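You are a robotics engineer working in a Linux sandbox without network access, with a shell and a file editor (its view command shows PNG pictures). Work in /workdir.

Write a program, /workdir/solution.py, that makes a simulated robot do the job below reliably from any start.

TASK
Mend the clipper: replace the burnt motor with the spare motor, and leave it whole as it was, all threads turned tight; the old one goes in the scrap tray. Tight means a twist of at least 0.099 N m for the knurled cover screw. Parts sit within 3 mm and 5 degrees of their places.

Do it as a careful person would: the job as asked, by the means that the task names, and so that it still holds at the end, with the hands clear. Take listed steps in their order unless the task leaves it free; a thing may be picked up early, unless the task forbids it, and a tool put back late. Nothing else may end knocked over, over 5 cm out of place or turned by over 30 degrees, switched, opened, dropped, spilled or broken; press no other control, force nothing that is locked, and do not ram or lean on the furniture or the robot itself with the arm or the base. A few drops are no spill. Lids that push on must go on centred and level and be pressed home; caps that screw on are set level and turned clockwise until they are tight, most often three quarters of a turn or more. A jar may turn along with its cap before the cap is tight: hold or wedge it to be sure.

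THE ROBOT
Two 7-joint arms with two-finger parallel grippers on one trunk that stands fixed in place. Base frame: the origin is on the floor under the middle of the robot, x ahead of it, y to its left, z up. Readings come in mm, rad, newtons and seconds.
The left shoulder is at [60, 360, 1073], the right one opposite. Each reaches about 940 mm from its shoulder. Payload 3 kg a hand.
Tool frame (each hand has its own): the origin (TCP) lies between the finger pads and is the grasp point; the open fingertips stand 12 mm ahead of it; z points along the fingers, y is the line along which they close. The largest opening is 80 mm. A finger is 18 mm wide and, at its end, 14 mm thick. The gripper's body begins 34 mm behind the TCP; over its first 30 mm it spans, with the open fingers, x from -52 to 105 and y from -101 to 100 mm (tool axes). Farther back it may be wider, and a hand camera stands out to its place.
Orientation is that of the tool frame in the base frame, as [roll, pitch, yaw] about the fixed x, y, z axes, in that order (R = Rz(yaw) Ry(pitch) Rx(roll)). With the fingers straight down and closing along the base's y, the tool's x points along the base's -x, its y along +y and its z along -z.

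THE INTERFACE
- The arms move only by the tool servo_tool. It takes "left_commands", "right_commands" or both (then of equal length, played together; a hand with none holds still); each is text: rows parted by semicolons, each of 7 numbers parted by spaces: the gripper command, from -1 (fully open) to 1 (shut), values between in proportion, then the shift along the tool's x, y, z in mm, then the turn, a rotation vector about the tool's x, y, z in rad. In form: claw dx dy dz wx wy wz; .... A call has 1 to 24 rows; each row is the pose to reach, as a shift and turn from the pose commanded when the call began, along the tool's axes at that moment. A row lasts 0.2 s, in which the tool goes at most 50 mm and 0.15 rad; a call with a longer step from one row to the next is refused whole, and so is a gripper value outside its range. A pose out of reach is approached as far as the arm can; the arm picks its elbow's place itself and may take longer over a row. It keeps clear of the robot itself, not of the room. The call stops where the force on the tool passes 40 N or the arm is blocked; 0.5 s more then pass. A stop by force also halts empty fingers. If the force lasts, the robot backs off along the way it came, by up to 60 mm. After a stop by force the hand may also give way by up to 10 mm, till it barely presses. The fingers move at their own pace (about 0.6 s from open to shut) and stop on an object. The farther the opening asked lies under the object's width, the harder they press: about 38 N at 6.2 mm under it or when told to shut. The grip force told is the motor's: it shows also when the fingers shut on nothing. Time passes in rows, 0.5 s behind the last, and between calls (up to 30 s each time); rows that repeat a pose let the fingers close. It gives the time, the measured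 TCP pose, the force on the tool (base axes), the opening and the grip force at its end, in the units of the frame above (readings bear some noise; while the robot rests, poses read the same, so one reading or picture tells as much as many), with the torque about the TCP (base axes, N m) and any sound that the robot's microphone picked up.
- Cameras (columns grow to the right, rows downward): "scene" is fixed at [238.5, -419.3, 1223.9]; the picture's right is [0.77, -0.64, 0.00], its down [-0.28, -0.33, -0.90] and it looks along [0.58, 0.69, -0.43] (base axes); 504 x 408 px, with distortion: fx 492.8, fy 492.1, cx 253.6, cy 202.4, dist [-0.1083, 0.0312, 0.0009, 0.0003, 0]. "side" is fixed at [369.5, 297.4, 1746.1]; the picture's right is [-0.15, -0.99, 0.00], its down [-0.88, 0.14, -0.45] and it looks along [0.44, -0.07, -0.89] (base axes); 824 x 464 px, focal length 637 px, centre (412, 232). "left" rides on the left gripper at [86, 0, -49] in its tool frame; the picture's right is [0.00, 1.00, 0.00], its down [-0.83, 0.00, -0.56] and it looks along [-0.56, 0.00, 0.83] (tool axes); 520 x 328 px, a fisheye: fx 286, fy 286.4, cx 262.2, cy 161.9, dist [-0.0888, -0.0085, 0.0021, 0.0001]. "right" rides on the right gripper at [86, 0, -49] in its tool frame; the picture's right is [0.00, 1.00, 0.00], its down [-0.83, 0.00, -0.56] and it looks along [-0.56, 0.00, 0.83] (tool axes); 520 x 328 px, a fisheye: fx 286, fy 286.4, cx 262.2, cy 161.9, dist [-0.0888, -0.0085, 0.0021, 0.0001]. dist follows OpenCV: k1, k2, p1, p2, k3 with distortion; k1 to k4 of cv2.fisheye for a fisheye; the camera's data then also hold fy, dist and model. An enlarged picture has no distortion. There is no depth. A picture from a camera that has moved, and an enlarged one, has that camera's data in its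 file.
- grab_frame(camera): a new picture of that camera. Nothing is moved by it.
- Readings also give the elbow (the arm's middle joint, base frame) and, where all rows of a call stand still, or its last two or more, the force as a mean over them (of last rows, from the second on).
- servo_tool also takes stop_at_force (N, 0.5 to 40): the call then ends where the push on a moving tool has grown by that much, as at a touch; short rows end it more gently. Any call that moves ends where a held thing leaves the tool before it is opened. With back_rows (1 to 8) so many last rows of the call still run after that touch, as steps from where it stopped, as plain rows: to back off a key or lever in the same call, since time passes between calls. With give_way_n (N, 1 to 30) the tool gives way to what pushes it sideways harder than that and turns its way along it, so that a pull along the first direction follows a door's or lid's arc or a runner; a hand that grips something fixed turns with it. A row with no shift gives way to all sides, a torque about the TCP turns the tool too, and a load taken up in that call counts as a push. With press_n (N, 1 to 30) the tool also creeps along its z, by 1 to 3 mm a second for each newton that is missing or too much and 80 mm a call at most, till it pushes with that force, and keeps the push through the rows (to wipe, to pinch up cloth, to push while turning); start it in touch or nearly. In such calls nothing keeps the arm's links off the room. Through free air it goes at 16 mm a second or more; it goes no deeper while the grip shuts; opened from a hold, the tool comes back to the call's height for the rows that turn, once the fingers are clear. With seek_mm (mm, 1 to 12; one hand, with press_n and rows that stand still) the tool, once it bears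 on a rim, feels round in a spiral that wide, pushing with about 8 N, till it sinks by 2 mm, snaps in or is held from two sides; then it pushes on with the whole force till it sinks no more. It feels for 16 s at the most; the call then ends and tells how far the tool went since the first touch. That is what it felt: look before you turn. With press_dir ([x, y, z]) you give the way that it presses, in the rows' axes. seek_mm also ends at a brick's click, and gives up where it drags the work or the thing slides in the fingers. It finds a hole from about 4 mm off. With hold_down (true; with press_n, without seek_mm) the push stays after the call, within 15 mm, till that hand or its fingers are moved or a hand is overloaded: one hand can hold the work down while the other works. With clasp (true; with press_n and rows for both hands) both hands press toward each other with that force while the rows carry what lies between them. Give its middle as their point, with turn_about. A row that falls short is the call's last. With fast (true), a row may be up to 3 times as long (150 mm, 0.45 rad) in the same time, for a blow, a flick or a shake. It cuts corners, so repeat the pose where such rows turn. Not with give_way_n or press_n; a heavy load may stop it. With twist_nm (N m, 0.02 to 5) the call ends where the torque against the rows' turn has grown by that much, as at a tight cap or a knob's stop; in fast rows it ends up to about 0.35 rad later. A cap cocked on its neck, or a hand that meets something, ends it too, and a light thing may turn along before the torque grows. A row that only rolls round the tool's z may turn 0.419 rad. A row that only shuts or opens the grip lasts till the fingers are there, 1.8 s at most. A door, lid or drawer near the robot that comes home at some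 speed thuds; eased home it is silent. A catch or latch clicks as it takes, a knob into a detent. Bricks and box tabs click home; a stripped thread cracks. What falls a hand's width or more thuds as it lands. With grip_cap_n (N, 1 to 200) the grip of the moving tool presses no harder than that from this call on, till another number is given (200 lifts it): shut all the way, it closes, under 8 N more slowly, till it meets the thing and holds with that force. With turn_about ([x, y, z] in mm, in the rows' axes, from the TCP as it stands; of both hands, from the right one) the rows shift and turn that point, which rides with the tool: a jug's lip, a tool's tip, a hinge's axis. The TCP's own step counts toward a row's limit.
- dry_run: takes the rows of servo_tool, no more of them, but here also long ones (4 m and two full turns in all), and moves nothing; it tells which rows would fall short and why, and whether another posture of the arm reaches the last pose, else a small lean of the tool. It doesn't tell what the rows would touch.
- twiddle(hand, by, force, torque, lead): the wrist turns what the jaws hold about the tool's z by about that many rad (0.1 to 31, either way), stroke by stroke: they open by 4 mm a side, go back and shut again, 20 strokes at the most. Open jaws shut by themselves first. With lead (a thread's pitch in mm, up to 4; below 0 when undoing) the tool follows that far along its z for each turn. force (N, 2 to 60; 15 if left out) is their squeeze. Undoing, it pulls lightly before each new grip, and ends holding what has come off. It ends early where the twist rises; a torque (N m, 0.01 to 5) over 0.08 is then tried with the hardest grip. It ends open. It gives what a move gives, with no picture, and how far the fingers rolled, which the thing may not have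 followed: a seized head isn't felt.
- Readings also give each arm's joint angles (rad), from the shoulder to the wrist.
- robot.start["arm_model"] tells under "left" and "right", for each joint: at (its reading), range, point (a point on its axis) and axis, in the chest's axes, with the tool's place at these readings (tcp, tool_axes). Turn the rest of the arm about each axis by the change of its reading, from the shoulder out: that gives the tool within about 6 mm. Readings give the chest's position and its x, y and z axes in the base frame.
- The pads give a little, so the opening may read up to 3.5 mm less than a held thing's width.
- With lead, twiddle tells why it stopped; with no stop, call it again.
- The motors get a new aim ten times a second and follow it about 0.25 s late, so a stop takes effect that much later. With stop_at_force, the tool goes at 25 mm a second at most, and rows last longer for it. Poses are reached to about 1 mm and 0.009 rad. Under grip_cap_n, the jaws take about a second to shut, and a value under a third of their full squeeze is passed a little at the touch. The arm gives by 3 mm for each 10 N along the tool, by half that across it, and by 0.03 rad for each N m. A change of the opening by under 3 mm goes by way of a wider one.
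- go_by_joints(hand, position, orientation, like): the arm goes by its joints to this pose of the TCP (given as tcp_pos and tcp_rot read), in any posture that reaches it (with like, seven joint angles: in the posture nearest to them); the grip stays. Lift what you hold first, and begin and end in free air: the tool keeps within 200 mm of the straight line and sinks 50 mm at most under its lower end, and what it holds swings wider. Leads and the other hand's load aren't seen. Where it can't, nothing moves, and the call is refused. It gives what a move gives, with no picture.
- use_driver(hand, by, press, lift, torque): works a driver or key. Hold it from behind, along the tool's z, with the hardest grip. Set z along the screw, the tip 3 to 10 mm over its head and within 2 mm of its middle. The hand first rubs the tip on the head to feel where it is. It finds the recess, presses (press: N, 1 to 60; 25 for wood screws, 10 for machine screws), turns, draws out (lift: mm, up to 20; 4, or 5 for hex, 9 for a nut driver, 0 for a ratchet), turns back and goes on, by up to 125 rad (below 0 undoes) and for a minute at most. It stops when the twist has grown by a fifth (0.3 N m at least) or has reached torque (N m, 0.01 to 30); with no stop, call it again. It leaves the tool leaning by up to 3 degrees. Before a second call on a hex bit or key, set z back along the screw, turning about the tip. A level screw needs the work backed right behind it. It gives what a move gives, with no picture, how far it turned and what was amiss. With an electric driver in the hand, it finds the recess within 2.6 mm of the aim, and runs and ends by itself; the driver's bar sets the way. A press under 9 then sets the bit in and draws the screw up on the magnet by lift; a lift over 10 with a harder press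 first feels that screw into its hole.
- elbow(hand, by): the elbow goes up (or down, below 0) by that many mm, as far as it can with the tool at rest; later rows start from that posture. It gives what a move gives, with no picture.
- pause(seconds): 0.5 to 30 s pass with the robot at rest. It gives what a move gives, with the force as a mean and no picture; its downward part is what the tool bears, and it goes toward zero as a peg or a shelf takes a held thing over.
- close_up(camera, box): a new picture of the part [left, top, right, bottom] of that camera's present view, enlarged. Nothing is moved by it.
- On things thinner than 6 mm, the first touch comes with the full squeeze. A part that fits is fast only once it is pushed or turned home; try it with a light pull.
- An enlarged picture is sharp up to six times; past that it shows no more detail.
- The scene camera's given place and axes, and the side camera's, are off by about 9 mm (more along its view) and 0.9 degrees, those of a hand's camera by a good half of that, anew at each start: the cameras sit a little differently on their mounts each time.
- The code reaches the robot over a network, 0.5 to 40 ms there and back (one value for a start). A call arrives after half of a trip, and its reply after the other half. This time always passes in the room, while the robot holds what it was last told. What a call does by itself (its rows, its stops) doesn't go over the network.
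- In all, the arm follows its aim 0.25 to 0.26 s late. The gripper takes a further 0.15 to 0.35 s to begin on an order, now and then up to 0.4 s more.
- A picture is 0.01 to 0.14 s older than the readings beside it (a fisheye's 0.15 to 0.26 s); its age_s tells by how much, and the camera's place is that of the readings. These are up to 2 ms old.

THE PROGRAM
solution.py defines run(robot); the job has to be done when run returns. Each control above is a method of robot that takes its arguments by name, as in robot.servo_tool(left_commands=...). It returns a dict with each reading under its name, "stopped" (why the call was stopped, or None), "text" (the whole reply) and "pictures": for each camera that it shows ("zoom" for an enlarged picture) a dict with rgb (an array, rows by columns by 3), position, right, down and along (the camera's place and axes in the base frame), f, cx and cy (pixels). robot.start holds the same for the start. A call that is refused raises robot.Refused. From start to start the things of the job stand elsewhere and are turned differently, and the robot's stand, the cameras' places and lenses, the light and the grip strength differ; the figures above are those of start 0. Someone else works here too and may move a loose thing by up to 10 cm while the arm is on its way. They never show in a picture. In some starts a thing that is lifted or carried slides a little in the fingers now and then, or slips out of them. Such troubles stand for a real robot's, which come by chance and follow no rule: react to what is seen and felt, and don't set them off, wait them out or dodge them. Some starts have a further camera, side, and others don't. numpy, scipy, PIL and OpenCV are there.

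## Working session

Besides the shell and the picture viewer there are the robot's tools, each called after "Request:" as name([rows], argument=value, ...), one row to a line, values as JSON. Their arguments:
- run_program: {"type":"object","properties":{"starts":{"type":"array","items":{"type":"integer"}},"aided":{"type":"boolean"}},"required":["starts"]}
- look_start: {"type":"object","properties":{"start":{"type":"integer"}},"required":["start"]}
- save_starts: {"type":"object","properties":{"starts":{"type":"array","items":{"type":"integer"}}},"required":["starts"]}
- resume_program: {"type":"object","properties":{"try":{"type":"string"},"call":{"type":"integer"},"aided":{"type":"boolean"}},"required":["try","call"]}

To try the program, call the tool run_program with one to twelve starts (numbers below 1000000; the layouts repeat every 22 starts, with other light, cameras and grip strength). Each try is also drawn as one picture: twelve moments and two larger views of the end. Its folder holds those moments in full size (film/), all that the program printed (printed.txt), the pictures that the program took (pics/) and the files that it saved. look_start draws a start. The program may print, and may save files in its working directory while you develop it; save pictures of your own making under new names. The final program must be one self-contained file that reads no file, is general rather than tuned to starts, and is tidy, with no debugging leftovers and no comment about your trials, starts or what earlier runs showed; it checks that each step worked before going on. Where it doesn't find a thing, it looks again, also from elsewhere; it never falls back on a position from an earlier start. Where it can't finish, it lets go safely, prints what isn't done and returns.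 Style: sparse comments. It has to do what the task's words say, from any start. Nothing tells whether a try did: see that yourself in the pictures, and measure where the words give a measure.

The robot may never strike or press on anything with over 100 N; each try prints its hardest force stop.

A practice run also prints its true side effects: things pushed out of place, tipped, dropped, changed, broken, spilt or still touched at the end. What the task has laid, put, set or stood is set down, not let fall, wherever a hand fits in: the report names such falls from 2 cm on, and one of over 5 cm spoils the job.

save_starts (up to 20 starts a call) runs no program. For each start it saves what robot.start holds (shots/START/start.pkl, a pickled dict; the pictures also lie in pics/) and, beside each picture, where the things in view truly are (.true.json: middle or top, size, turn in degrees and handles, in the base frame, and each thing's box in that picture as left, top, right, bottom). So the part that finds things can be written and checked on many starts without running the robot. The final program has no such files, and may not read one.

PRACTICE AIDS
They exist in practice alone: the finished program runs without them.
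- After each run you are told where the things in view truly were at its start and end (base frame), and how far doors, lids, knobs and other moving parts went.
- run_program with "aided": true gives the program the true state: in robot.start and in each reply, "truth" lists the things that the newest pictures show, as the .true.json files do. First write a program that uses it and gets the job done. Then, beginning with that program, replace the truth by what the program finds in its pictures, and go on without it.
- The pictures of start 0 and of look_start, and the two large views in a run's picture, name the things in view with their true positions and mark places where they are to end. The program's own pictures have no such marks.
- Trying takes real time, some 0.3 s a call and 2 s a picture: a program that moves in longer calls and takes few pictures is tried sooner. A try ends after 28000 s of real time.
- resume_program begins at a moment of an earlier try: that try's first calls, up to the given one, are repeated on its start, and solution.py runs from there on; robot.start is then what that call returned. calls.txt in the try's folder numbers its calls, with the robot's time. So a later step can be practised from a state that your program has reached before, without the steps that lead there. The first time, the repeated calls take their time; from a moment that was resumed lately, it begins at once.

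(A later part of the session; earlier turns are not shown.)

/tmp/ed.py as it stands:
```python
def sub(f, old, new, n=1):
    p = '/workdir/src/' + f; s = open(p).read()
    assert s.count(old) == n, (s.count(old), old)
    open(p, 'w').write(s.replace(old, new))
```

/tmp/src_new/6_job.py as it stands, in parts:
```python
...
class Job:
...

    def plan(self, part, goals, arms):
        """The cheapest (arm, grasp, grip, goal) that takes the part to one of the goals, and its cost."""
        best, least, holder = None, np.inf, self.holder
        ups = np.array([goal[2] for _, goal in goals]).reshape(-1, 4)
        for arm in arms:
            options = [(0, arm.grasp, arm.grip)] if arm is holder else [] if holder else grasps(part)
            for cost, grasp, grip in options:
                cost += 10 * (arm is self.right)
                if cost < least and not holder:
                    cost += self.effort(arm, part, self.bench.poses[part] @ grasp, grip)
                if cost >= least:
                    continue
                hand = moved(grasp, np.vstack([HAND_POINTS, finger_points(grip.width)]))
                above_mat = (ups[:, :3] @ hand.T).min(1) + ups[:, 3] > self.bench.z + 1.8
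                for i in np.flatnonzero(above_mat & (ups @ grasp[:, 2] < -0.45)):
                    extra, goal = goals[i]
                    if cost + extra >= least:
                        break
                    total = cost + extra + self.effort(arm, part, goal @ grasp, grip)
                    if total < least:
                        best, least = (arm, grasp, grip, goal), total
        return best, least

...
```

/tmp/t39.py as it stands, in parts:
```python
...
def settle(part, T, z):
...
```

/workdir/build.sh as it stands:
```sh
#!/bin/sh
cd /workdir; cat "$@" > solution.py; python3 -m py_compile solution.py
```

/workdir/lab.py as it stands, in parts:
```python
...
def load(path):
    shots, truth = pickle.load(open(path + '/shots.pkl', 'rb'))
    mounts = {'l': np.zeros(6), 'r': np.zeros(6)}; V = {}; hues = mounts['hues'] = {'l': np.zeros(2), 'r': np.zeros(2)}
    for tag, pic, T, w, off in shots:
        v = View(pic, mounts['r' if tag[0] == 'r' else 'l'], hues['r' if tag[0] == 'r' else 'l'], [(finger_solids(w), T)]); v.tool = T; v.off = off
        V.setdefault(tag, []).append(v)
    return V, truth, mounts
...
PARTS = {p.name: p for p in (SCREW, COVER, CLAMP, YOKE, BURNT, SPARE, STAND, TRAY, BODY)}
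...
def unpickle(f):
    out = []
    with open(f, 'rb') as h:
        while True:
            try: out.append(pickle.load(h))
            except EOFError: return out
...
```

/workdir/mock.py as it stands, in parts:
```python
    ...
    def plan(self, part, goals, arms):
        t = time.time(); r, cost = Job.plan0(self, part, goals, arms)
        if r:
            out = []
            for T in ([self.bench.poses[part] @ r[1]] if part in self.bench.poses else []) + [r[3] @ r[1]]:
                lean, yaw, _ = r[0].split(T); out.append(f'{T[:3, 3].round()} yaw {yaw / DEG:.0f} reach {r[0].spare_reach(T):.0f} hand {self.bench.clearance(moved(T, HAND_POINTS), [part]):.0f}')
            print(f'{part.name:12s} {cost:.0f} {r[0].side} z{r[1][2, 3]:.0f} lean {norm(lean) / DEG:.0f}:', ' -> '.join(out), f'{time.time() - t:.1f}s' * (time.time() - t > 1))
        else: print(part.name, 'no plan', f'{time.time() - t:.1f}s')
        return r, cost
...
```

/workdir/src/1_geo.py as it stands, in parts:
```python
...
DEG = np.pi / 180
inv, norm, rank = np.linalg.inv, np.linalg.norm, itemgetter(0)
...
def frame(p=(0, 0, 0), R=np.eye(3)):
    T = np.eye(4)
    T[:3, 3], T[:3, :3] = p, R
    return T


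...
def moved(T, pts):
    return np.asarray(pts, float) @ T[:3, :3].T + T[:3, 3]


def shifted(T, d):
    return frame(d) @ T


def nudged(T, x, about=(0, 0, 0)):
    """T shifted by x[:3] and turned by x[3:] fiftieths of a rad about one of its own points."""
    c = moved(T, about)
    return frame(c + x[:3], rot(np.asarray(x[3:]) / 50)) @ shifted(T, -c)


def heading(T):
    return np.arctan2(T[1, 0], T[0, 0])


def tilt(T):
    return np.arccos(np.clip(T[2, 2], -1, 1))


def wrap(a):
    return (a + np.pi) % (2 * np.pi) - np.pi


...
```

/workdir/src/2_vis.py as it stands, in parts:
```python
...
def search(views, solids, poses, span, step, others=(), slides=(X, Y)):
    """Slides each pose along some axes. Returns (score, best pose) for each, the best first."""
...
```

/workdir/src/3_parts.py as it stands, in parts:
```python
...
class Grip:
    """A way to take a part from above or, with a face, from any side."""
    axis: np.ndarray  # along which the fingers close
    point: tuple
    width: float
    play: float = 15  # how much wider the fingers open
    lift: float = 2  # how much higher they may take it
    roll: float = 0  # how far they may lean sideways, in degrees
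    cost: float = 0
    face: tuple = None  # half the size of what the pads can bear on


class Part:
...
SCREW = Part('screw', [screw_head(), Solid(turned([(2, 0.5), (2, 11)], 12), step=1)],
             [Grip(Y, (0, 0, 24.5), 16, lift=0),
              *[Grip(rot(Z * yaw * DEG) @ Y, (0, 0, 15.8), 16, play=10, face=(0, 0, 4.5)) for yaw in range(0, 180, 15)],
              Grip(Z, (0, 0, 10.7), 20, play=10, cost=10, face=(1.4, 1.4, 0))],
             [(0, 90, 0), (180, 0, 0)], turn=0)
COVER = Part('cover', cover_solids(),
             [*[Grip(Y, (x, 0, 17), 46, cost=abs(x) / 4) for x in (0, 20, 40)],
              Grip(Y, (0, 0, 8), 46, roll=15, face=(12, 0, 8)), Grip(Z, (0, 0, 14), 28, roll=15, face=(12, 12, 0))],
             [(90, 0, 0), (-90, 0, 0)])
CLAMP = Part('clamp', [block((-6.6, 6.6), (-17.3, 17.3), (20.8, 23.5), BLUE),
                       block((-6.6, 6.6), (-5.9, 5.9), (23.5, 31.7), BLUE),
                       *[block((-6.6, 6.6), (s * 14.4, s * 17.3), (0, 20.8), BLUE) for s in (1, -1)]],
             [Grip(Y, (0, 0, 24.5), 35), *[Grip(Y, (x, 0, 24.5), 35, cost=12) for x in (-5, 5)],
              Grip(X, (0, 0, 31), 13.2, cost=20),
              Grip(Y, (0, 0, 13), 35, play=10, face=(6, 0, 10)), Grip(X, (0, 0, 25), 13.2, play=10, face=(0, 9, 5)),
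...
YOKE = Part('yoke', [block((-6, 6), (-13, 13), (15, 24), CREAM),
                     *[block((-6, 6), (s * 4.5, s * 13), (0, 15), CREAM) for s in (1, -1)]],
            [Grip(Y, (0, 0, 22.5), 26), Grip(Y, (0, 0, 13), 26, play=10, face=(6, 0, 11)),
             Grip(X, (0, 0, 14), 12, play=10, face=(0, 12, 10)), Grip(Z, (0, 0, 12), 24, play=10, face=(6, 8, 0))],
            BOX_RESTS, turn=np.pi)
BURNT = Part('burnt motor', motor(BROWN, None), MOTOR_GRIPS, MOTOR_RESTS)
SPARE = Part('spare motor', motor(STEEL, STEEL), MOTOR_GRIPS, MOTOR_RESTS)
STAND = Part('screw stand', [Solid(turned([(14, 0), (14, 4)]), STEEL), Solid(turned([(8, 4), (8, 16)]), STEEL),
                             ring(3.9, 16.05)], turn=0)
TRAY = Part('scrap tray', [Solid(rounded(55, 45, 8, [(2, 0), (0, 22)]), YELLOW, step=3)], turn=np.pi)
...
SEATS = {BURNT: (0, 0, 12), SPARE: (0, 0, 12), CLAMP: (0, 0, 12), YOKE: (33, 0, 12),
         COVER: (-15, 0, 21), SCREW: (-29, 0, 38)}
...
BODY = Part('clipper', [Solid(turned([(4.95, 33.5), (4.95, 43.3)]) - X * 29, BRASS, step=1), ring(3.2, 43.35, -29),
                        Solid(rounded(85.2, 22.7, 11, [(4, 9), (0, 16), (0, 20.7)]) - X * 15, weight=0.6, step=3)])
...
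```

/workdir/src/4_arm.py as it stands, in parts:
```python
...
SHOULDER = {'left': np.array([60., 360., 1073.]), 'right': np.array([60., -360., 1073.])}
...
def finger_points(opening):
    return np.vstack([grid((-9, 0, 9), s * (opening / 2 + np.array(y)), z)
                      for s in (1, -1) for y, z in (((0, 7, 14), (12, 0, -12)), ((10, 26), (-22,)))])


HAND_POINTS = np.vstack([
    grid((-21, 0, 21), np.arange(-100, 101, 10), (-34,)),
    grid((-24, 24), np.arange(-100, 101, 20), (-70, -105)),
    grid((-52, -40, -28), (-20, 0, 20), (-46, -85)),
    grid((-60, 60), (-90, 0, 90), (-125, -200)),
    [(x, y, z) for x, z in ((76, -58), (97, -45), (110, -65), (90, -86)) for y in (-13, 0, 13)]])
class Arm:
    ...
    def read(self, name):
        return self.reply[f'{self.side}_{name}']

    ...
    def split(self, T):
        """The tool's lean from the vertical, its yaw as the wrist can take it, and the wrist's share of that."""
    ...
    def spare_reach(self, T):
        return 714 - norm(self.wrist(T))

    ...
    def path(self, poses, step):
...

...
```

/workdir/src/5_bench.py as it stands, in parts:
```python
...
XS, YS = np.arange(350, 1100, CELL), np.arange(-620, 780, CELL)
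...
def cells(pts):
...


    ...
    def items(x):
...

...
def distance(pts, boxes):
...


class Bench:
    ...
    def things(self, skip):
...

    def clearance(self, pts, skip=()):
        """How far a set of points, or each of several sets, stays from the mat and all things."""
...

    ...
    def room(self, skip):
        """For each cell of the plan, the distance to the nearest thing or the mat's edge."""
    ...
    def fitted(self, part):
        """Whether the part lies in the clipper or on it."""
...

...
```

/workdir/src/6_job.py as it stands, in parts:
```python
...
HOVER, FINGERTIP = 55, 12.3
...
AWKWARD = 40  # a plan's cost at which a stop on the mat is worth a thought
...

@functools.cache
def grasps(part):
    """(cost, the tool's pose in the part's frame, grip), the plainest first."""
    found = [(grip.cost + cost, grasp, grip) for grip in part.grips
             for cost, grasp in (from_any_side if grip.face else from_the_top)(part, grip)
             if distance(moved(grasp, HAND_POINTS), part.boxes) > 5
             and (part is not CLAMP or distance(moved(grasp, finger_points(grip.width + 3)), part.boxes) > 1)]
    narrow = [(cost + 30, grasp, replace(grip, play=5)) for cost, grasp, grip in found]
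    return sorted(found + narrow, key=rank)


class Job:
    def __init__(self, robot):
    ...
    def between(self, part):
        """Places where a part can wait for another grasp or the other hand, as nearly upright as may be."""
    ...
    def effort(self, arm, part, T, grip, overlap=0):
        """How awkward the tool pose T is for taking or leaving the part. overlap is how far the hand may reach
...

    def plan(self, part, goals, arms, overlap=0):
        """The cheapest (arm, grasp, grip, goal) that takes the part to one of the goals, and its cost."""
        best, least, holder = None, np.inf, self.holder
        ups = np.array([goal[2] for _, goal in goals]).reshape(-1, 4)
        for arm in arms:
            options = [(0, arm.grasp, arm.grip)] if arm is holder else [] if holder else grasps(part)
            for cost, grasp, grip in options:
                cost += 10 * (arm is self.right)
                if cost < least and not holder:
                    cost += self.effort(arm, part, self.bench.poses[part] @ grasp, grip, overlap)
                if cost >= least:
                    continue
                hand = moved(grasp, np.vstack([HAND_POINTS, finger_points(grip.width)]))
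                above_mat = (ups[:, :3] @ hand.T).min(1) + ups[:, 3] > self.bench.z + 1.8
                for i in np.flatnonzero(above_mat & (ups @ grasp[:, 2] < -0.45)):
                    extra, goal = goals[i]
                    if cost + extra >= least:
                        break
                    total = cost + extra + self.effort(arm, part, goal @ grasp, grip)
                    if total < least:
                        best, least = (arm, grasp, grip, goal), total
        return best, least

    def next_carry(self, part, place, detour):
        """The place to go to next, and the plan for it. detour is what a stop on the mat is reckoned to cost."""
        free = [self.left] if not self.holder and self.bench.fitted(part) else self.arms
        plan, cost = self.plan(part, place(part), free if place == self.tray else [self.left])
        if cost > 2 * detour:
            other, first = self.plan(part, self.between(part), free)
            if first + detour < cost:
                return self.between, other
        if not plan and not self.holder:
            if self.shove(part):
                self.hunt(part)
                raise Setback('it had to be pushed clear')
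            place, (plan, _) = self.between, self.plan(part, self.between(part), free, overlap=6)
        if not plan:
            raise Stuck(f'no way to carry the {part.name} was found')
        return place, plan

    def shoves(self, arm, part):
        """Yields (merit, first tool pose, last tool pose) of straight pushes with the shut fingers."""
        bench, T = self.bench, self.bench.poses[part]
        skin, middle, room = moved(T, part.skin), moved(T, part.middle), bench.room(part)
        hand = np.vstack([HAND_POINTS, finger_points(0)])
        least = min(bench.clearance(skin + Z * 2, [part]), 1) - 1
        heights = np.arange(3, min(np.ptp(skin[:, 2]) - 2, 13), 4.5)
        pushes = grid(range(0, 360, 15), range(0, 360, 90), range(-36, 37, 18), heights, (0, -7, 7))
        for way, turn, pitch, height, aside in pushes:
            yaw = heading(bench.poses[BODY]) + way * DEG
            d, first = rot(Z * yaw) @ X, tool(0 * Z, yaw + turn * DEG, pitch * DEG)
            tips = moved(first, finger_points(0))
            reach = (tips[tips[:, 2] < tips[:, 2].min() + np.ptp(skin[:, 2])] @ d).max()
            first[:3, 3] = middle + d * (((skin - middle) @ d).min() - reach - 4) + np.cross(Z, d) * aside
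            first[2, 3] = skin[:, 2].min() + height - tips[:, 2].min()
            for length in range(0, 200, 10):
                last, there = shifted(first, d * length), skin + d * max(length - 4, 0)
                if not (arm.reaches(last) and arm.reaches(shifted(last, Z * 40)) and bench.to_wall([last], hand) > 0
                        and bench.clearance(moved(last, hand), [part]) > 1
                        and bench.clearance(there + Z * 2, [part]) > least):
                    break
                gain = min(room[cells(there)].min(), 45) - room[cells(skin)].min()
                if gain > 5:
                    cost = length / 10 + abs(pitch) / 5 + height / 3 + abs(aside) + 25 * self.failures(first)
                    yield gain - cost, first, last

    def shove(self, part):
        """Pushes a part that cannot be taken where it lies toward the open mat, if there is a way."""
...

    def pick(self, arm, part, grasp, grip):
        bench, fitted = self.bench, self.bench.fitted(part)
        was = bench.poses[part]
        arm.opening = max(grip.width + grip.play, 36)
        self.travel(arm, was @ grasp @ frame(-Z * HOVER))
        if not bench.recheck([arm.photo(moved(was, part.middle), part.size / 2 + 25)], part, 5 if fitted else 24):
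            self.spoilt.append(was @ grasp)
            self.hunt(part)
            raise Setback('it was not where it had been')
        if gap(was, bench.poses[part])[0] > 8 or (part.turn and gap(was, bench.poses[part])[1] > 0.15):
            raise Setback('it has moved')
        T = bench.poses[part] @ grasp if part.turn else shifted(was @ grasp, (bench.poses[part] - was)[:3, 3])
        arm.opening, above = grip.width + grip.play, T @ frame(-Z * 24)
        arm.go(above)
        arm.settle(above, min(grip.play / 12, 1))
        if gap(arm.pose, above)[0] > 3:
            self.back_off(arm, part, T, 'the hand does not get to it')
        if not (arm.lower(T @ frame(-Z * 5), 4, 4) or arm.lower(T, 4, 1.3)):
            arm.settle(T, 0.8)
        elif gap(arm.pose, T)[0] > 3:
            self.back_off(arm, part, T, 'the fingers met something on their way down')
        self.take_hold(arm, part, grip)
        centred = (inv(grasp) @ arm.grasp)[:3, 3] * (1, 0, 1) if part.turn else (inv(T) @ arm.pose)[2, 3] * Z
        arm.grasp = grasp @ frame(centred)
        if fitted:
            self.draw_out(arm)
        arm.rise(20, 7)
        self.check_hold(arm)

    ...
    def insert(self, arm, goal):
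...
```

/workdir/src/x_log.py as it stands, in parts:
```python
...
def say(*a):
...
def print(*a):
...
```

```bash
cd /workdir && cat /tmp/t35.py | head -30; cat > /tmp/t60.py <<'EOF'
from lab import *
import types, collections
robot = types.SimpleNamespace(start=pickle.load(open('/workdir/shots/0/start.pkl', 'rb')))
d='runs/042_start162'
z, P, card, mat = pickle.load(open(d + '/bench.pkl', 'rb'))
f=[f for f in unpickle(d+'/finds.pkl') if f['calls'][-1]==279][0]
j = Job(robot); b = j.bench; b.z, b.card, b.mat = z, card, mat
b.poses={PARTS[n]:T for n,T in f['poses'].items()}
b.wall = np.percentile(XS[::-1][b.mat[::-1].argmax(0)][b.mat.any(0)], 80) + 5
T=b.poses[SPARE]=[m for m in unpickle(d+'/matches.pkl') if m['call']==279][-1]['T']
print('wall', b.wall, {p.name:Q[:3,3].round() for p,Q in b.poses.items()})
for arm in j.arms:
    why=collections.Counter(); best=[]
    for cost,g,grip in grasps(SPARE):
        S=T@g
        if S[2,2]>-0.45 or moved(S, finger_points(grip.width))[:, 2].min() < b.z + 1.8: why['low']+=1; continue
        way = S, shifted(S, Z * 40), S @ frame(-Z * HOVER)
        if not all(arm.spare_reach(w)>0 for w in way): why['reach']+=1; continue
        if not all(map(arm.reaches, way)): why['joint']+=1; continue
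        fi=b.clearance(moved(S, finger_points(grip.width + grip.play)), [SPARE]); h=b.clearance(np.vstack([moved(w, HAND_POINTS) for w in way[::2]]), [SPARE])
        best.append((min(fi,h),fi,h,cost,S,grip))
    print(arm.side, why, len(best))
    for m,fi,h,cost,S,grip in sorted(best,key=rank,reverse=True)[:6]:
        print(f'  f {fi:.1f} h {h:.1f} cost {cost:.0f} tcp {S[:3,3].round()} z {S[:3,2].round(2)} y {S[:3,1].round(2)} w {grip.width} reach {arm.spare_reach(S):.0f}')
EOF
./py /tmp/t60.py
```

```text
from lab import *
class Rb: start = pickle.load(open('/workdir/shots/0/start.pkl', 'rb'))
def make(run, s, partname, k=-1):
    d = f'runs/{run:03d}_start{s}'
    z, poses, card, mat = pickle.load(open(d + '/bench.pkl', 'rb'))
    job = Job(Rb); b = job.bench; b.z, b.card, b.mat = z, card, mat; b.wall = poses['clipper'][0, 3] + 250
    f = [f for f in unpickle(d + '/finds.pkl') if f['part'] == partname][k]
    b.poses = {PARTS[n]: T for n, T in f['poses'].items()}
    m = [m for m in unpickle(d + '/matches.pkl') if m['part'] == partname and m['who'] == 'identify'][k]
    b.poses[PARTS[partname]] = m['T']
    return job
if __name__ == '__main__':
    job = make(32, 22, 'screw'); b = job.bench; T = b.poses[SCREW]; print(T)
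    for cost, grasp, grip in grasps(SCREW)[:14]:
        P = T @ grasp
        print(round(cost), grasp[:3, 3], job.effort(job.left, SCREW, P, grip), 'fingers', b.clearance(moved(P, finger_points(grip.width + grip.play)), [SCREW]).round(1), 'hand', b.clearance(moved(P, HAND_POINTS), [SCREW]).round(1), job.left.spare_reach(P).round(), job.left.split(P)[1] / DEG)
    print(job.plan(SCREW, job.seat(SCREW), [job.left])[1])
    job = make(32, 29, 'clamp', 0); b = job.bench
    for place in (job.mat, job.between, job.seat):
        r, c = job.plan(CLAMP, place(CLAMP), [job.left]); print(place.__name__, c, r and (r[1][:3, 3], r[2].width, tilt(r[3]) / DEG))
wall 1037.5 {'clipper': array([790., 105., 742.]), 'screw stand': array([800., 280., 742.]), 'scrap tray': array([707., -68., 742.]), 'screw': array([800., 279., 748.]), 'cover': array([694., 325., 742.]), 'clamp': array([696., 190., 742.]), 'yoke': array([788., 354., 742.]), 'burnt motor': array([711., -61., 746.]), 'spare motor': array([873.,  12., 742.])}
left Counter({'low': 27740, 'reach': 1796, 'joint': 30}) 26
  f 7.4 h -5.5 cost 60 tcp [864.   7. 765.] z [ 0.49 -0.42 -0.77] y [0.65 0.76 0.  ] w 56 reach 4
  f 7.4 h -5.5 cost 90 tcp [864.   7. 765.] z [ 0.49 -0.42 -0.77] y [0.65 0.76 0.  ] w 56 reach 4
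  f 5.1 h -7.8 cost 42 tcp [865.   6. 762.] z [ 0.49 -0.42 -0.77] y [0.65 0.76 0.  ] w 56 reach 1
  f 5.1 h -7.8 cost 72 tcp [865.   6. 762.] z [ 0.49 -0.42 -0.77] y [0.65 0.76 0.  ] w 56 reach 1
  f 4.2 h -8.7 cost 55 tcp [861.  10. 761.] z [ 0.49 -0.42 -0.77] y [0.65 0.76 0.  ] w 56 reach 6
  f 4.2 h -8.7 cost 85 tcp [861.  10. 761.] z [ 0.49 -0.42 -0.77] y [0.65 0.76 0.  ] w 56 reach 6
right Counter({'low': 27740, 'reach': 1788, 'joint': 32}) 32
  f 6.5 h -5.5 cost 81 tcp [861.  -3. 765.] z [ 0.42  0.49 -0.77] y [-0.76  0.65  0.  ] w 27 reach 1
  f 6.5 h -5.5 cost 111 tcp [861.  -3. 765.] z [ 0.42  0.49 -0.77] y [-0.76  0.65  0.  ] w 27 reach 1
  f 3.3 h -8.7 cost 76 tcp [858.  -6. 761.] z [ 0.42  0.49 -0.77] y [-0.76  0.65  0.  ] w 27 reach 4
  f 3.3 h -8.7 cost 106 tcp [858.  -6. 761.] z [ 0.42  0.49 -0.77] y [-0.76  0.65  0.  ] w 27 reach 4
  f 1.0 h -11.0 cost 54 tcp [859.  -4. 759.] z [ 0.42  0.49 -0.77] y [-0.76  0.65  0.  ] w 27 reach 1
  f 1.9 h -11.0 cost 84 tcp [859.  -4. 759.] z [ 0.42  0.49 -0.77] y [-0.76  0.65  0.  ] w 27 reach 1
```

```bash
cd /workdir && cat > /tmp/t61.py <<'EOF'
from lab import *
import re
for f in sorted(glob.glob('runs/03[345]_start*/log.txt')+glob.glob('runs/04*_start*/log.txt')):
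    last={}; 
    L=open(f).read().split('\n')
    for i,l in enumerate(L):
        m=re.search(r'see (\w+) ([a-z ]+?) (0\.\d+) at \[([^\]]*)\] yaw (\S+)', l)
        if m and float(m[3])>0.6 and m[1]!='check_grasp': last.setdefault(m[2],[]).append((np.array(m[4].split(),float), float(m[5])))
        m=re.search(r'PRINT ([a-z ]+): (it was not where|it has moved|the tray)', l)
        if m:
            n='scrap tray' if 'tray' in m[2] else m[1]
            if len(last.get(n,[]))>1:
                b,yb=last[n][-1]; a,ya=next(((p,y) for p,y in last[n][::-1] if norm(p-b)>4), (b,yb))
                r=[norm((b-SHOULDER[s])[:2]).round() for s in ('left','right')]
                print(f.split('/')[1], n, a[:2].round(), '->', b[:2].round(), 'd', norm(a-b).round(), 'turn', round(wrap((yb-ya)*DEG)/DEG), 'reach', *r)
EOF
./py /tmp/t61.py
```

```text
033_start70 spare motor [807. -37.] -> [735. -48.] d 73.0 turn 0 reach 789.0 744.0
034_start105 spare motor [730.  33.] -> [690. 104.] d 82.0 turn -13 reach 680.0 783.0
035_start113 burnt motor [635.  -5.] -> [665.  61.] d 72.0 turn -8 reach 675.0 737.0
035_start115 spare motor [805.  10.] -> [760. -61.] d 84.0 turn 8 reach 817.0 761.0
040_start135 spare motor [ 770. -102.] -> [ 675. -119.] d 96.0 turn -4 reach 780.0 661.0
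040_start137 cover [591. 310.] -> [562. 405.] d 99.0 turn 0 reach 504.0 915.0
041_start148 cover [498. 323.] -> [461. 258.] d 74.0 turn 0 reach 414.0 737.0
042_start160 spare motor [836. -51.] -> [ 838. -109.] d 58.0 turn -9 reach 909.0 818.0
042_start162 spare motor [848. -69.] -> [867.   5.] d 77.0 turn 1 reach 882.0 886.0
042_start169 cover [650. 327.] -> [706. 340.] d 57.0 turn -5 reach 646.0 952.0
```

```bash
cd /workdir && cat > /tmp/t62.py <<'EOF'
# offline: a loose thing is moved by 50..100 mm; can the job go on?
from lab import *
import types
part = PARTS[sys.argv[1]]; N = int(sys.argv[2]); rng = np.random.default_rng(int(sys.argv[3])); FAR = float(sys.argv[4]) if len(sys.argv) > 4 else 0
robot = types.SimpleNamespace(start=pickle.load(open('/workdir/shots/0/start.pkl', 'rb')))
exec(open('/tmp/t39.py').read().split('def settle')[1].join(['def settle', '']).split('dirs =')[0])
dirs = {int(d.split('start')[1]) % 22: d for d in sorted(glob.glob('runs/04[01]_start*'))}
def world(L):
    z, P, card, mat = pickle.load(open(dirs[L] + '/bench.pkl', 'rb'))
    j = Job(robot); b = j.bench; b.z, b.card, b.mat = z, card, mat
    b.poses = {PARTS[n]: T for n, T in P.items() if n in ('clipper', 'screw stand', 'scrap tray', 'spare motor')}
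    b.wall = np.percentile(XS[::-1][b.mat[::-1].argmax(0)][b.mat.any(0)], 80) + 5
    for m in unpickle(dirs[L] + '/matches.pkl'):
        q = PARTS[m['part']]
        if q in (COVER, CLAMP, YOKE) and q not in b.poses and m['who'] == 'recheck' and m['T'][2, 3] < z + 3: b.poses[q] = m['T']
    b.poses[SCREW] = shifted(b.poses[STAND], Z * 6)
    if part is TRAY: b.poses[BURNT] = b.poses[BODY] @ frame(SEATS[BURNT])
    return j
W = {L: world(L) for L in dirs}; P0 = {L: dict(j.bench.poses) for L, j in W.items()}
n = 0
while n < N:
    L = rng.choice(list(W)); j = W[L]; b = j.bench; b.poses = dict(P0[L]); j.spoilt = []
    a, r = rng.uniform(0, 6.283), rng.uniform(50, 100)
    T = nudged(b.poses.pop(part), [r * np.cos(a), r * np.sin(a), 0, 0, 0, rng.uniform(-13, 13)], part.middle)
    pts = moved(T, part.skin); m = moved(T, part.middle)
    c = min(distance(moved(inv(Q), pts), bx) for bx, Q in b.things([]))
    reach = min(norm((m - S)[:2]) for S in SHOULDER.values())
    if c < 10 or not b.mat[cells(m)] or reach < FAR: continue
    n += 1; b.poses[part] = T; B = b.poses[BODY]
    txt = f'L{L} {m[:2].round()} yaw {heading(T)/DEG:.0f} gap {c:.0f} reach {reach:.0f}:'; detour = AWKWARD / 2; t = time.time()
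    q, place = (BURNT, j.tray) if part is TRAY else (part, j.seat)
    try:
        for k in range(7):
            try: way, (arm, g, grip, goal) = j.next_carry(q, place, detour)
            except Setback: continue
            txt += f' {arm.side[0]}{"XYZ"[grip.axis.argmax()]}{"s" if getattr(grip, "skew", 0) else ""}>{tilt(goal)/DEG:.0f}'
            if way == place: txt += ' DONE'; break
            b.poses[q] = settle(q, goal, b.z); detour += AWKWARD * (tilt(goal) < 0.01)
    except Stuck as e: txt += ' STUCK'
    print(txt, f'{time.time()-t:.0f}s', flush=True)
EOF
(timeout 560 ./py /tmp/t62.py "spare motor" 70 1 > /tmp/mc_a.txt 2>&1 &); timeout 560 ./py /tmp/t62.py "scrap tray" 60 2 > /tmp/mc_b.txt 2>&1; sleep 3; for f in a b; do wc -l < /tmp/mc_$f.txt; grep -c DONE /tmp/mc_$f.txt; grep -v DONE /tmp/mc_$f.txt; grep shove /tmp/mc_$f.txt | grep DONE; done
```

```text
70
57
L15 [904.  44.] yaw -85 gap 115 reach 901: shovel[ 17. -10.] STUCK 12s
L18 [897.  -7.] yaw 100 gap 109 reach 908: shover[9. 5.] STUCK 12s
L15 [904. -17.] yaw -84 gap 86 reach 911: STUCK 6s
L19 [934.   3.] yaw 64 gap 87 reach 945: STUCK 7s
L18 [888.   6.] yaw 83 gap 98 reach 901: shovel[10. -3.] shover[9. 5.] STUCK 13s
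L8 [902. -62.] yaw -139 gap 62 reach 893: shover[29.  8.] STUCK 12s
L8 [938. -57.] yaw -144 gap 90 reach 929: STUCK 6s
L5 [890. -10.] yaw 116 gap 150 reach 901: STUCK 7s
L18 [890.   6.] yaw 93 gap 103 reach 902: shover[9. 5.] STUCK 13s
L8 [912. -91.] yaw -123 gap 78 reach 893: shover[29.  8.] STUCK 12s
L19 [912.  33.] yaw 70 gap 67 reach 912: STUCK 7s
L18 [879. -19.] yaw 79 gap 87 reach 887: shover[35. 20.] STUCK 12s
L12 [888.  10.] yaw -48 gap 57 reach 899: STUCK 5s
60
60
```

```bash
cd /workdir && sed -i 's/or reach < FAR: continue/or not FAR < reach < (float(sys.argv[5]) if len(sys.argv) > 5 else 2000): continue/' /tmp/t62.py && cp -r src /tmp/src_before && cp -r src /tmp/src_skew && python3 - <<'EOF'
import sys; sys.path.insert(0,'/tmp')
from ed import sub
sub('3_parts.py', '''    face: tuple = None  # half the size of what the pads can bear on
''', '''    face: tuple = None  # half the size of what the pads can bear on
    skew: float = 0  # how far the fingers turn the part on the mat as they shut, in degrees
''')
sub('6_job.py', '''@functools.cache
def grasps(part):
    """(cost, the tool's pose in the part's frame, grip), the plainest first."""
''', '''@functools.cache
def askew(part):
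    """Like grasps, for fingers that come down at an angle to the part."""
    return sorted(((cost + abs(skew), grasp, replace(grip, skew=skew, play=10 + 0.6 * abs(skew)))
                   for cost, grasp, grip in grasps(part) if grip.width < 50 and grip.play > 5
                   for skew in (-40, -20, 20, 40)), key=rank)


@functools.cache
def grasps(part):
    """(cost, the tool's pose in the part's frame, grip), the plainest first."""
''')
sub('6_job.py', '''    def plan(self, part, goals, arms, overlap=0):
''', '''    def onset(self, part, grasp, grip):
        """The tool's pose for taking the part where it lies."""
        T = self.bench.poses[part]
        return (nudged(T, [0, 0, 0, 0, 0, 50 * grip.skew * DEG], grip.point) if grip.skew else T) @ grasp

    def plan(self, part, goals, arms, choice=grasps, overlap=0):
''')
sub('6_job.py', "[] if holder else grasps(part)", "[] if holder else choice(part)")
sub('6_job.py', "cost += self.effort(arm, part, self.bench.poses[part] @ grasp, grip, overlap)", "cost += self.effort(arm, part, self.onset(part, grasp, grip), grip, overlap)")
sub('6_job.py', '''        if not plan and not self.holder:
            if self.shove(part):
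''', '''        if not plan and not self.holder and not self.bench.fitted(part):
            place, (plan, _) = self.between, self.plan(part, self.between(part), free, askew)
        if not plan and not self.holder:
            if self.shove(part):
''')
EOF
(SRC=/tmp/src_before timeout 570 ./py /tmp/t62.py "spare motor" 50 5 860 905 > /tmp/mc_a.txt 2>&1 &); timeout 570 ./py /tmp/t62.py "spare motor" 50 5 860 905 > /tmp/mc_b.txt 2>&1; sleep 3; paste -d'|' <(cat /tmp/mc_a.txt) <(sed 's/.*://' /tmp/mc_b.txt) | sed 's/ gap [0-9]*//' | awk '{for(i=1;i<=NF;i++) if($i=="reach") print $(i+1), $0}' | sort -n | cut -d' ' -f2- | cut -c1-150
```

```text
L14 [842.  -0.] yaw -125 reach 860: lX>0 lY>0 DONE 3s| lX>0 lY>0 DONE 2s
L14 [864. -48.] yaw -119 reach 862: rX>0 lY>0 DONE 3s| rX>0 lY>0 DONE 3s
L12 [876. -78.] yaw -61 reach 863: rX>0 lY>0 DONE 4s| rX>0 lY>0 DONE 2s
L5 [850. -14.] yaw 128 reach 863: rX>0 lY>0 DONE 5s| rX>0 lY>0 DONE 3s
L14 [875. -70.] yaw -118 reach 865: rX>0 lY>0 DONE 4s| rX>0 lY>0 DONE 4s
L15 [861. -35.] yaw -89 reach 865: rX>0 lY>0 DONE 3s| rX>0 lY>0 DONE 3s
L6 [ 889. -113.] yaw -62 reach 865: rX>0 lY>0 DONE 3s| rX>0 lY>0 DONE 3s
L15 [863. -36.] yaw -88 reach 866: rX>0 lY>0 DONE 3s| rX>0 lY>0 DONE 3s
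L12 [865. -36.] yaw -61 reach 867: rX>0 lY>0 DONE 3s| rX>0 lY>0 DONE 3s
L5 [861. -16.] yaw 114 reach 872: rX>0 lY>0 DONE 4s| rX>0 lY>0 DONE 3s
L14 [860. -10.] yaw -109 reach 873: lX>0 lY>0 DONE 3s| lX>0 lY>0 DONE 3s
L15 [872. -37.] yaw -83 reach 874: rX>0 lY>0 DONE 2s| rX>0 lY>0 DONE 2s
L4 [872.  36.] yaw -10 reach 874: lY>0 DONE 2s| lY>0 DONE 3s
L19 [891.  87.] yaw 63 reach 875: lX>0 lY>0 DONE 3s| lX>0 lY>0 DONE 3s
L18 [872. -31.] yaw 92 reach 876: rX>0 lY>0 DONE 3s| rX>0 lY>0 DONE 3s
L19 [886.  68.] yaw 76 reach 876: lX>0 lY>0 DONE 3s| lX>0 lY>0 DONE 4s
L5 [881.  55.] yaw 136 reach 876: lY>0 lY>0 DONE 2s| lY>0 lY>0 DONE 4s
L5 [886.  67.] yaw 113 reach 876: shovel[ -8. -29.] STUCK 8s| lYs>0 lY>0 DONE 12s
L19 [888. -70.] yaw 70 reach 877: rX>0 lY>0 DONE 3s| rX>0 lY>0 DONE 4s
L15 [879.  40.] yaw -99 reach 879: lX>0 lY>0 DONE 2s| lX>0 lY>0 DONE 3s
L18 [878. -39.] yaw 95 reach 879: rX>0 lY>0 DONE 3s| rX>0 lY>0 DONE 3s
L6 [870.  16.] yaw -48 reach 880: shovel[40. -0.] STUCK 10s| lYs>0 lY>0 DONE 8s
L18 [888. -60.] yaw 103 reach 881: rX>0 lY>0 DONE 6s| rX>0 lY>0 DONE 6s
L15 [890.  56.] yaw -95 reach 884: lX>0 lY>0 DONE 3s| lX>0 lY>0 DONE 2s
L14 [889. -49.] yaw -132 reach 885: shover[-13.  48.] STUCK 10s| rYs>0 lY>0 DONE 11s
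L18 [886. -44.] yaw 82 reach 885: rX>0 lY>0 DONE 4s| rX>0 lY>0 DONE 3s
L14 [871.  -2.] yaw -122 reach 886: lX>0 lY>0 DONE 4s| lX>0 lY>0 DONE 3s
L15 [900.  79.] yaw -74 reach 886: shovel[19. -5.] STUCK 11s| shovel[19. -5.] STUCK 24s
L19 [881. -28.] yaw 60 reach 886: shover[39. 10.] STUCK 13s| rYs>0 lY>0 DONE 8s
L8 [ 909. -105.] yaw -124 reach 886: shover[29.  8.] STUCK 8s| rYs>0 lY>0 DONE 9s
L8 [898. -69.] yaw -131 reach 888: shover[29.  8.] STUCK 10s| rYs>0 lY>0 DONE 7s
L15 [907.  88.] yaw -78 reach 889: STUCK 5s| STUCK 9s
L14 [880. -13.] yaw -118 reach 890: STUCK 4s| rYs>0 lY>0 DONE 10s
L19 [897.  58.] yaw 80 reach 890: lX>0 lY>0 DONE 4s| lX>0 lY>0 DONE 4s
L8 [883. -20.] yaw -116 reach 890: shover[26. 15.] STUCK 8s| rYs>0 lY>0 DONE 10s
L18 [902. -70.] yaw 78 reach 891: shover[20. -0.] STUCK 13s| shover[20. -0.] STUCK 21s
L6 [881. -14.] yaw -67 reach 891: rX>0 lY>0 DONE 3s| rX>0 lY>0 DONE 3s
L6 [882. -15.] yaw -65 reach 892: rX>0 lY>0 DONE 3s| rX>0 lY>0 DONE 3s
L12 [894. -43.] yaw -52 reach 893: shover[9. 5.] STUCK 12s| shover[9. 5.] STUCK 17s
L19 [906.  73.] yaw 63 reach 893: lX>0 lY>0 DONE 3s| lX>0 lY>0 DONE 3s
L5 [884.  16.] yaw 124 reach 893: STUCK 5s| lYs>0 lY>0 DONE 10s
L15 [886.  16.] yaw -78 reach 894: shovel[ 26. -15.] STUCK 8s| lYs>0 lY>0 DONE 9s
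L19 [890. -24.] yaw 71 reach 895: shover[29.  8.] STUCK 12s| rYs>0 lY>0 DONE 10s
L5 [891. -28.] yaw 125 reach 895: STUCK 7s| STUCK 10s
L5 [881.  -0.] yaw 108 reach 897: shovel[10. -3.] STUCK 10s| lYs>0 lY>0 DONE 9s
L18 [900. -42.] yaw 89 reach 898: shover[17. 10.] STUCK 13s| shover[17. 10.] STUCK 16s
L19 [908.  60.] yaw 79 reach 899: STUCK 7s| STUCK 12s
L19 [895.  24.] yaw 61 reach 901: shovel[20.  0.] STUCK 11s| shovel[20.  0.] STUCK 23s
L8 [ 924. -105.] yaw -138 reach 901: shover[19.  5.] STUCK 13s| shover[19.  5.] STUCK 24s
L8 [912. -55.] yaw -137 reach 905: shover[19.  5.] STUCK 10s| shover[19.  5.] STUCK 20s
```

```bash
cd /workdir && python3 - <<'EOF'
import sys; sys.path.insert(0,'/tmp')
from ed import sub
sub('6_job.py', '''    def pick(self, arm, part, grasp, grip):
        bench, fitted = self.bench, self.bench.fitted(part)
        was = bench.poses[part]
''', '''    def pick(self, arm, part, held, grip):
        bench, fitted = self.bench, self.bench.fitted(part)
        was = bench.poses[part]
        grasp = inv(was) @ self.onset(part, held, grip)
''')
sub('6_job.py', '''        arm.grasp = grasp @ frame(centred)
''', '''        arm.grasp = held @ frame(centred)
''')
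sub('6_job.py', '''                gain = min(room[cells(there)].min(), 45) - room[cells(skin)].min()
''', '''                gain = ease(there) - ease(skin)
''')
sub('6_job.py', '''        hand = np.vstack([HAND_POINTS, finger_points(0)])
        least =''', '''        hand = np.vstack([HAND_POINTS, finger_points(0)])

        def ease(pts):
            far = min(norm((pts.mean(0) - shoulder)[:2]) for shoulder in SHOULDER.values())
            return min(room[cells(pts)].min(), 45) - max(far - 810, 0)

        least =''')
EOF
cat > src/x_skew.py <<'EOF'


_next = Job.next_carry
START = int(os.getcwd().split('start')[-1]) if 'start' in os.getcwd() else 0
DONE = set()
def next_carry(self, part, place, detour):
    if START != 162 and place == self.seat and not self.holder and part not in DONE and part is not SCREW and not self.bench.fitted(part):
        DONE.add(part); skew = (20, -40, 40, -20)[START % 4]
        plan, cost = self.plan(part, self.between(part), self.arms, lambda p: [g for g in askew(p) if g[2].skew == skew and (START % 3 or g[0] > 50 + abs(skew))])
        if plan:
            say('SKEW', part.name, skew, plan[2].width, plan[2].play, cost); return self.between, plan
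    return _next(self, part, place, detour)
Job.next_carry = next_carry
EOF
sed -i 's/    def plan(self, part, goals, arms):/    def plan(self, part, goals, arms, *a, **k):/; s/Job.plan0(self, part, goals, arms)/Job.plan0(self, part, goals, arms, *a, **k)/' mock.py; timeout 500 python3 mock.py 17 2>&1 | tail -2 | cut -c1-150; ./build.sh src/[0-9]_*.py src/x_log.py src/x_skew.py; sed -n '/def shoves/,/def shove(/p' src/6_job.py
```

```text
The clipper is mended.
calls 237 time 428
    def shoves(self, arm, part):
        """Yields (merit, first tool pose, last tool pose) of straight pushes with the shut fingers."""
        bench, T = self.bench, self.bench.poses[part]
        skin, middle, room = moved(T, part.skin), moved(T, part.middle), bench.room(part)
        hand = np.vstack([HAND_POINTS, finger_points(0)])

        def ease(pts):
            far = min(norm((pts.mean(0) - shoulder)[:2]) for shoulder in SHOULDER.values())
            return min(room[cells(pts)].min(), 45) - max(far - 810, 0)

        least = min(bench.clearance(skin + Z * 2, [part]), 1) - 1
        heights = np.arange(3, min(np.ptp(skin[:, 2]) - 2, 13), 4.5)
        pushes = grid(range(0, 360, 15), range(0, 360, 90), range(-36, 37, 18), heights, (0, -7, 7))
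        for way, turn, pitch, height, aside in pushes:
            yaw = heading(bench.poses[BODY]) + way * DEG
            d, first = rot(Z * yaw) @ X, tool(0 * Z, yaw + turn * DEG, pitch * DEG)
            tips = moved(first, finger_points(0))
            reach = (tips[tips[:, 2] < tips[:, 2].min() + np.ptp(skin[:, 2])] @ d).max()
            first[:3, 3] = middle + d * (((skin - middle) @ d).min() - reach - 4) + np.cross(Z, d) * aside
            first[2, 3] = skin[:, 2].min() + height - tips[:, 2].min()
            for length in range(0, 200, 10):
                last, there = shifted(first, d * length), skin + d * max(length - 4, 0)
                if not (arm.reaches(last) and arm.reaches(shifted(last, Z * 40)) and bench.to_wall([last], hand) > 0
                        and bench.clearance(moved(last, hand), [part]) > 1
                        and bench.clearance(there + Z * 2, [part]) > least):
                    break
                gain = ease(there) - ease(skin)
                if gain > 5:
                    cost = length / 10 + abs(pitch) / 5 + height / 3 + abs(aside) + 25 * self.failures(first)
                    yield gain - cost, first, last

    def shove(self, part):
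```

Request:
run_program(starts=[162,0,1,2,3,5,6,7], aided=true)

```text
start 162: the program ran to its end; ended at 803 s after 510 calls; force stops 0; side effects: none; picture: runs/043_start162/film.png
truly, at the start (base frame, mm): spare motor middle [847.0, -69.0, 752.0], turned -131.0 degrees; clipper cover middle [790.0, 120.0, 778.0], turned -90.0 degrees; knurled cover screw middle [790.0, 134.0, 790.0], turned -90.0 degrees; scrap tray top [707.0, -67.0, 746.0], turned -85.0 degrees; scrap tray middle [707.0, -67.0, 753.0], turned -85.0 degrees; hair clipper body middle [790.0, 105.0, 768.0], turned -90.0 degrees
truly, at the end (base frame, mm): spare motor middle [790.0, 96.0, 764.0], turned -89.0 degrees; clipper cover middle [790.0, 119.0, 778.0], turned -90.0 degrees; knurled cover screw middle [790.0, 133.0, 790.0], turned 30.0 degrees; burnt motor middle [707.0, -67.0, 756.0], turned -116.0 degrees; scrap tray top [707.0, -67.0, 746.0], turned -85.0 degrees
[510] The clipper is mended.

start 0: the program ran to its end; ended at 1012 s after 608 calls; force stops 0; side effects: none; picture: runs/043_start0/film.png
truly, at the start (base frame, mm): spare motor middle [762.0, -89.0, 752.0], turned 55.0 degrees; clipper cover middle [790.0, 220.0, 778.0], turned -90.0 degrees; knurled cover screw middle [790.0, 234.0, 790.0], turned -90.0 degrees; scrap tray top [876.0, 8.0, 746.0], turned 37.0 degrees; hair clipper body middle [790.0, 205.0, 768.0], turned -90.0 degrees
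truly, at the end (base frame, mm): spare motor middle [790.0, 196.0, 764.0], turned -88.0 degrees; drive yoke middle [790.0, 172.0, 766.0], turned -89.0 degrees; clipper cover middle [790.0, 220.0, 778.0], turned -90.0 degrees; motor clamp middle [790.0, 205.0, 770.0], turned -90.0 degrees; knurled cover screw middle [790.0, 234.0, 790.0], turned -11.0 degrees; burnt motor middle [875.0, 9.0, 756.0], turned -37.0 degrees; scrap tray top [876.0, 8.0, 746.0], turned 37.0 degrees
[269] burnt motor: it slipped from the fingers
[608] The clipper is mended.

start 1: the program ran to its end; ended at 874 s after 509 calls; force stops 0; side effects: none; picture: runs/043_start1/film.png
truly, at the start (base frame, mm): spare motor middle [702.0, -48.0, 752.0], turned -44.0 degrees; clipper cover middle [790.0, 170.0, 778.0], turned -90.0 degrees; knurled cover screw middle [790.0, 184.0, 790.0], turned -90.0 degrees; scrap tray top [750.0, -175.0, 746.0], turned -90.0 degrees; scrap tray middle [750.0, -175.0, 753.0], turned -90.0 degrees; leaflet middle [919.0, 495.0, 875.0], turned -84.0 degrees; hair clipper body middle [790.0, 155.0, 768.0], turned -90.0 degrees
truly, at the end (base frame, mm): spare motor middle [791.0, 144.0, 764.0], turned -89.0 degrees; clipper cover middle [790.0, 169.0, 778.0], turned -89.0 degrees; knurled cover screw middle [790.0, 182.0, 790.0], turned -7.0 degrees; burnt motor middle [749.0, -175.0, 756.0], turned -105.0 degrees; scrap tray top [750.0, -175.0, 746.0], turned -90.0 degrees
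[269] spare motor: the fingers did not close on it as they should
[361] clamp: it is not seen upright in its place
[509] The clipper is mended.

start 2: the program ran to its end; ended at 997 s after 559 calls; force stops 1, the hardest at 40 N; side effects: none; picture: runs/043_start2/film.png
truly, at the start (base frame, mm): spare motor middle [754.0, -106.0, 752.0], turned 39.0 degrees; clipper cover middle [690.0, 120.0, 778.0], turned -90.0 degrees; knurled cover screw middle [690.0, 134.0, 790.0], turned -90.0 degrees; scrap tray top [637.0, -168.0, 746.0], turned 33.0 degrees; scrap tray middle [637.0, -168.0, 753.0], turned 33.0 degrees; hair clipper body middle [690.0, 105.0, 768.0], turned -90.0 degrees; insulating tape middle [870.0, -420.0, 749.0], turned -90.0 degrees; leaflet middle [821.0, 452.0, 875.0], turned -91.0 degrees
truly, at the end (base frame, mm): spare motor middle [690.0, 95.0, 764.0], turned -89.0 degrees; drive yoke middle [690.0, 71.0, 766.0], turned -89.0 degrees; clipper cover middle [690.0, 119.0, 778.0], turned -90.0 degrees; motor clamp middle [690.0, 104.0, 770.0], turned -89.0 degrees; knurled cover screw middle [690.0, 133.0, 790.0], turned -25.0 degrees; burnt motor middle [636.0, -167.0, 756.0], turned -87.0 degrees; scrap tray top [637.0, -168.0, 746.0], turned 33.0 degrees; leaflet middle [821.0, 452.0, 875.0], turned -91.0 degrees; scrap tray middle [637.0, -168.0, 753.0], turned 33.0 degrees
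[165] cover: it slipped from the fingers
[281] spare motor: the fingers did not close on it as they should
[346] yoke: it has moved
[396] clamp: it is not seen upright in its place
[559] The clipper is mended.

start 3: the program ran to its end; ended at 857 s after 488 calls; force stops 0; side effects: none; picture: runs/043_start3/film.png
truly, at the start (base frame, mm): spare motor middle [770.0, -101.0, 752.0], turned 162.0 degrees; clipper cover middle [740.0, 70.0, 778.0], turned -90.0 degrees; knurled cover screw middle [740.0, 84.0, 790.0], turned -90.0 degrees; scrap tray top [787.0, -212.0, 746.0], turned -173.0 degrees; scrap tray middle [787.0, -212.0, 753.0], turned -173.0 degrees; hair clipper body middle [740.0, 55.0, 768.0], turned -90.0 degrees
truly, at the end (base frame, mm): spare motor middle [740.0, 46.0, 764.0], turned -89.0 degrees; clipper cover middle [740.0, 70.0, 778.0], turned -89.0 degrees; knurled cover screw middle [740.0, 84.0, 790.0], turned -22.0 degrees; burnt motor middle [787.0, -211.0, 756.0], turned -128.0 degrees; scrap tray top [787.0, -212.0, 746.0], turned -173.0 degrees
[488] The clipper is mended.

start 5: the program ran to its end; ended at 905 s after 539 calls; force stops 0; side effects: none; picture: runs/043_start5/film.png
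truly, at the start (base frame, mm): spare motor middle [805.0, 10.0, 752.0], turned 121.0 degrees; clipper cover middle [690.0, 120.0, 778.0], turned -90.0 degrees; knurled cover screw middle [690.0, 134.0, 790.0], turned -90.0 degrees; scrap tray top [602.0, -99.0, 746.0], turned -173.0 degrees; leaflet middle [846.0, 457.0, 875.0], turned -90.0 degrees; scrap tray middle [602.0, -99.0, 753.0], turned -173.0 degrees; hair clipper body middle [690.0, 105.0, 768.0], turned -90.0 degrees
truly, at the end (base frame, mm): spare motor middle [691.0, 94.0, 764.0], turned -89.0 degrees; clipper cover middle [690.0, 118.0, 778.0], turned -90.0 degrees; knurled cover screw middle [690.0, 132.0, 790.0], turned -8.0 degrees; burnt motor middle [601.0, -98.0, 756.0], turned -83.0 degrees; scrap tray top [602.0, -99.0, 746.0], turned -173.0 degrees
[258] spare motor: the fingers did not close on it as they should
[327] yoke: it is not seen upright in its place
[391] clamp: it slipped from the fingers
[539] The clipper is mended.

start 6: the program ran to its end; ended at 1104 s after 638 calls; force stops 0; side effects: none; picture: runs/043_start6/film.png
truly, at the start (base frame, mm): spare motor middle [836.0, -51.0, 752.0], turned -61.0 degrees; clipper cover middle [790.0, 170.0, 778.0], turned -90.0 degrees; knurled cover screw middle [790.0, 184.0, 790.0], turned -90.0 degrees; scrap tray top [750.0, -175.0, 746.0], turned -90.0 degrees; scrap tray middle [750.0, -175.0, 753.0], turned -90.0 degrees; hair clipper body middle [790.0, 155.0, 768.0], turned -90.0 degrees
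truly, at the end (base frame, mm): spare motor middle [791.0, 144.0, 764.0], turned -89.0 degrees; drive yoke middle [791.0, 120.0, 766.0], turned -90.0 degrees; clipper cover middle [790.0, 168.0, 778.0], turned -89.0 degrees; motor clamp middle [790.0, 153.0, 770.0], turned 91.0 degrees; knurled cover screw middle [790.0, 182.0, 790.0], turned -14.0 degrees; burnt motor middle [751.0, -175.0, 756.0], turned -105.0 degrees; scrap tray top [750.0, -175.0, 746.0], turned -90.0 degrees
[284] spare motor: the fingers did not close on it as they should
[361] yoke: it slipped from the fingers
[393] yoke: it is not seen upright in its place
[457] clamp: the fingers did not close on it as they should
[638] The clipper is mended.

start 7: the program ran to its end; ended at 895 s after 563 calls; force stops 0; side effects: none; picture: runs/043_start7/film.png
truly, at the start (base frame, mm): spare motor middle [671.0, 52.0, 752.0], turned 66.0 degrees; clipper cover middle [790.0, 120.0, 778.0], turned -90.0 degrees; knurled cover screw middle [790.0, 134.0, 790.0], turned -90.0 degrees; scrap tray top [750.0, -225.0, 746.0], turned -90.0 degrees; hair clipper body middle [790.0, 105.0, 768.0], turned -90.0 degrees; leaflet middle [908.0, 471.0, 875.0], turned -82.0 degrees; scrap tray middle [750.0, -225.0, 753.0], turned -90.0 degrees
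truly, at the end (base frame, mm): spare motor middle [791.0, 94.0, 764.0], turned -89.0 degrees; clipper cover middle [790.0, 118.0, 778.0], turned -90.0 degrees; knurled cover screw middle [790.0, 133.0, 790.0], turned -25.0 degrees; burnt motor middle [750.0, -224.0, 756.0], turned -134.0 degrees; scrap tray top [750.0, -225.0, 746.0], turned -90.0 degrees
[563] The clipper is mended.
```

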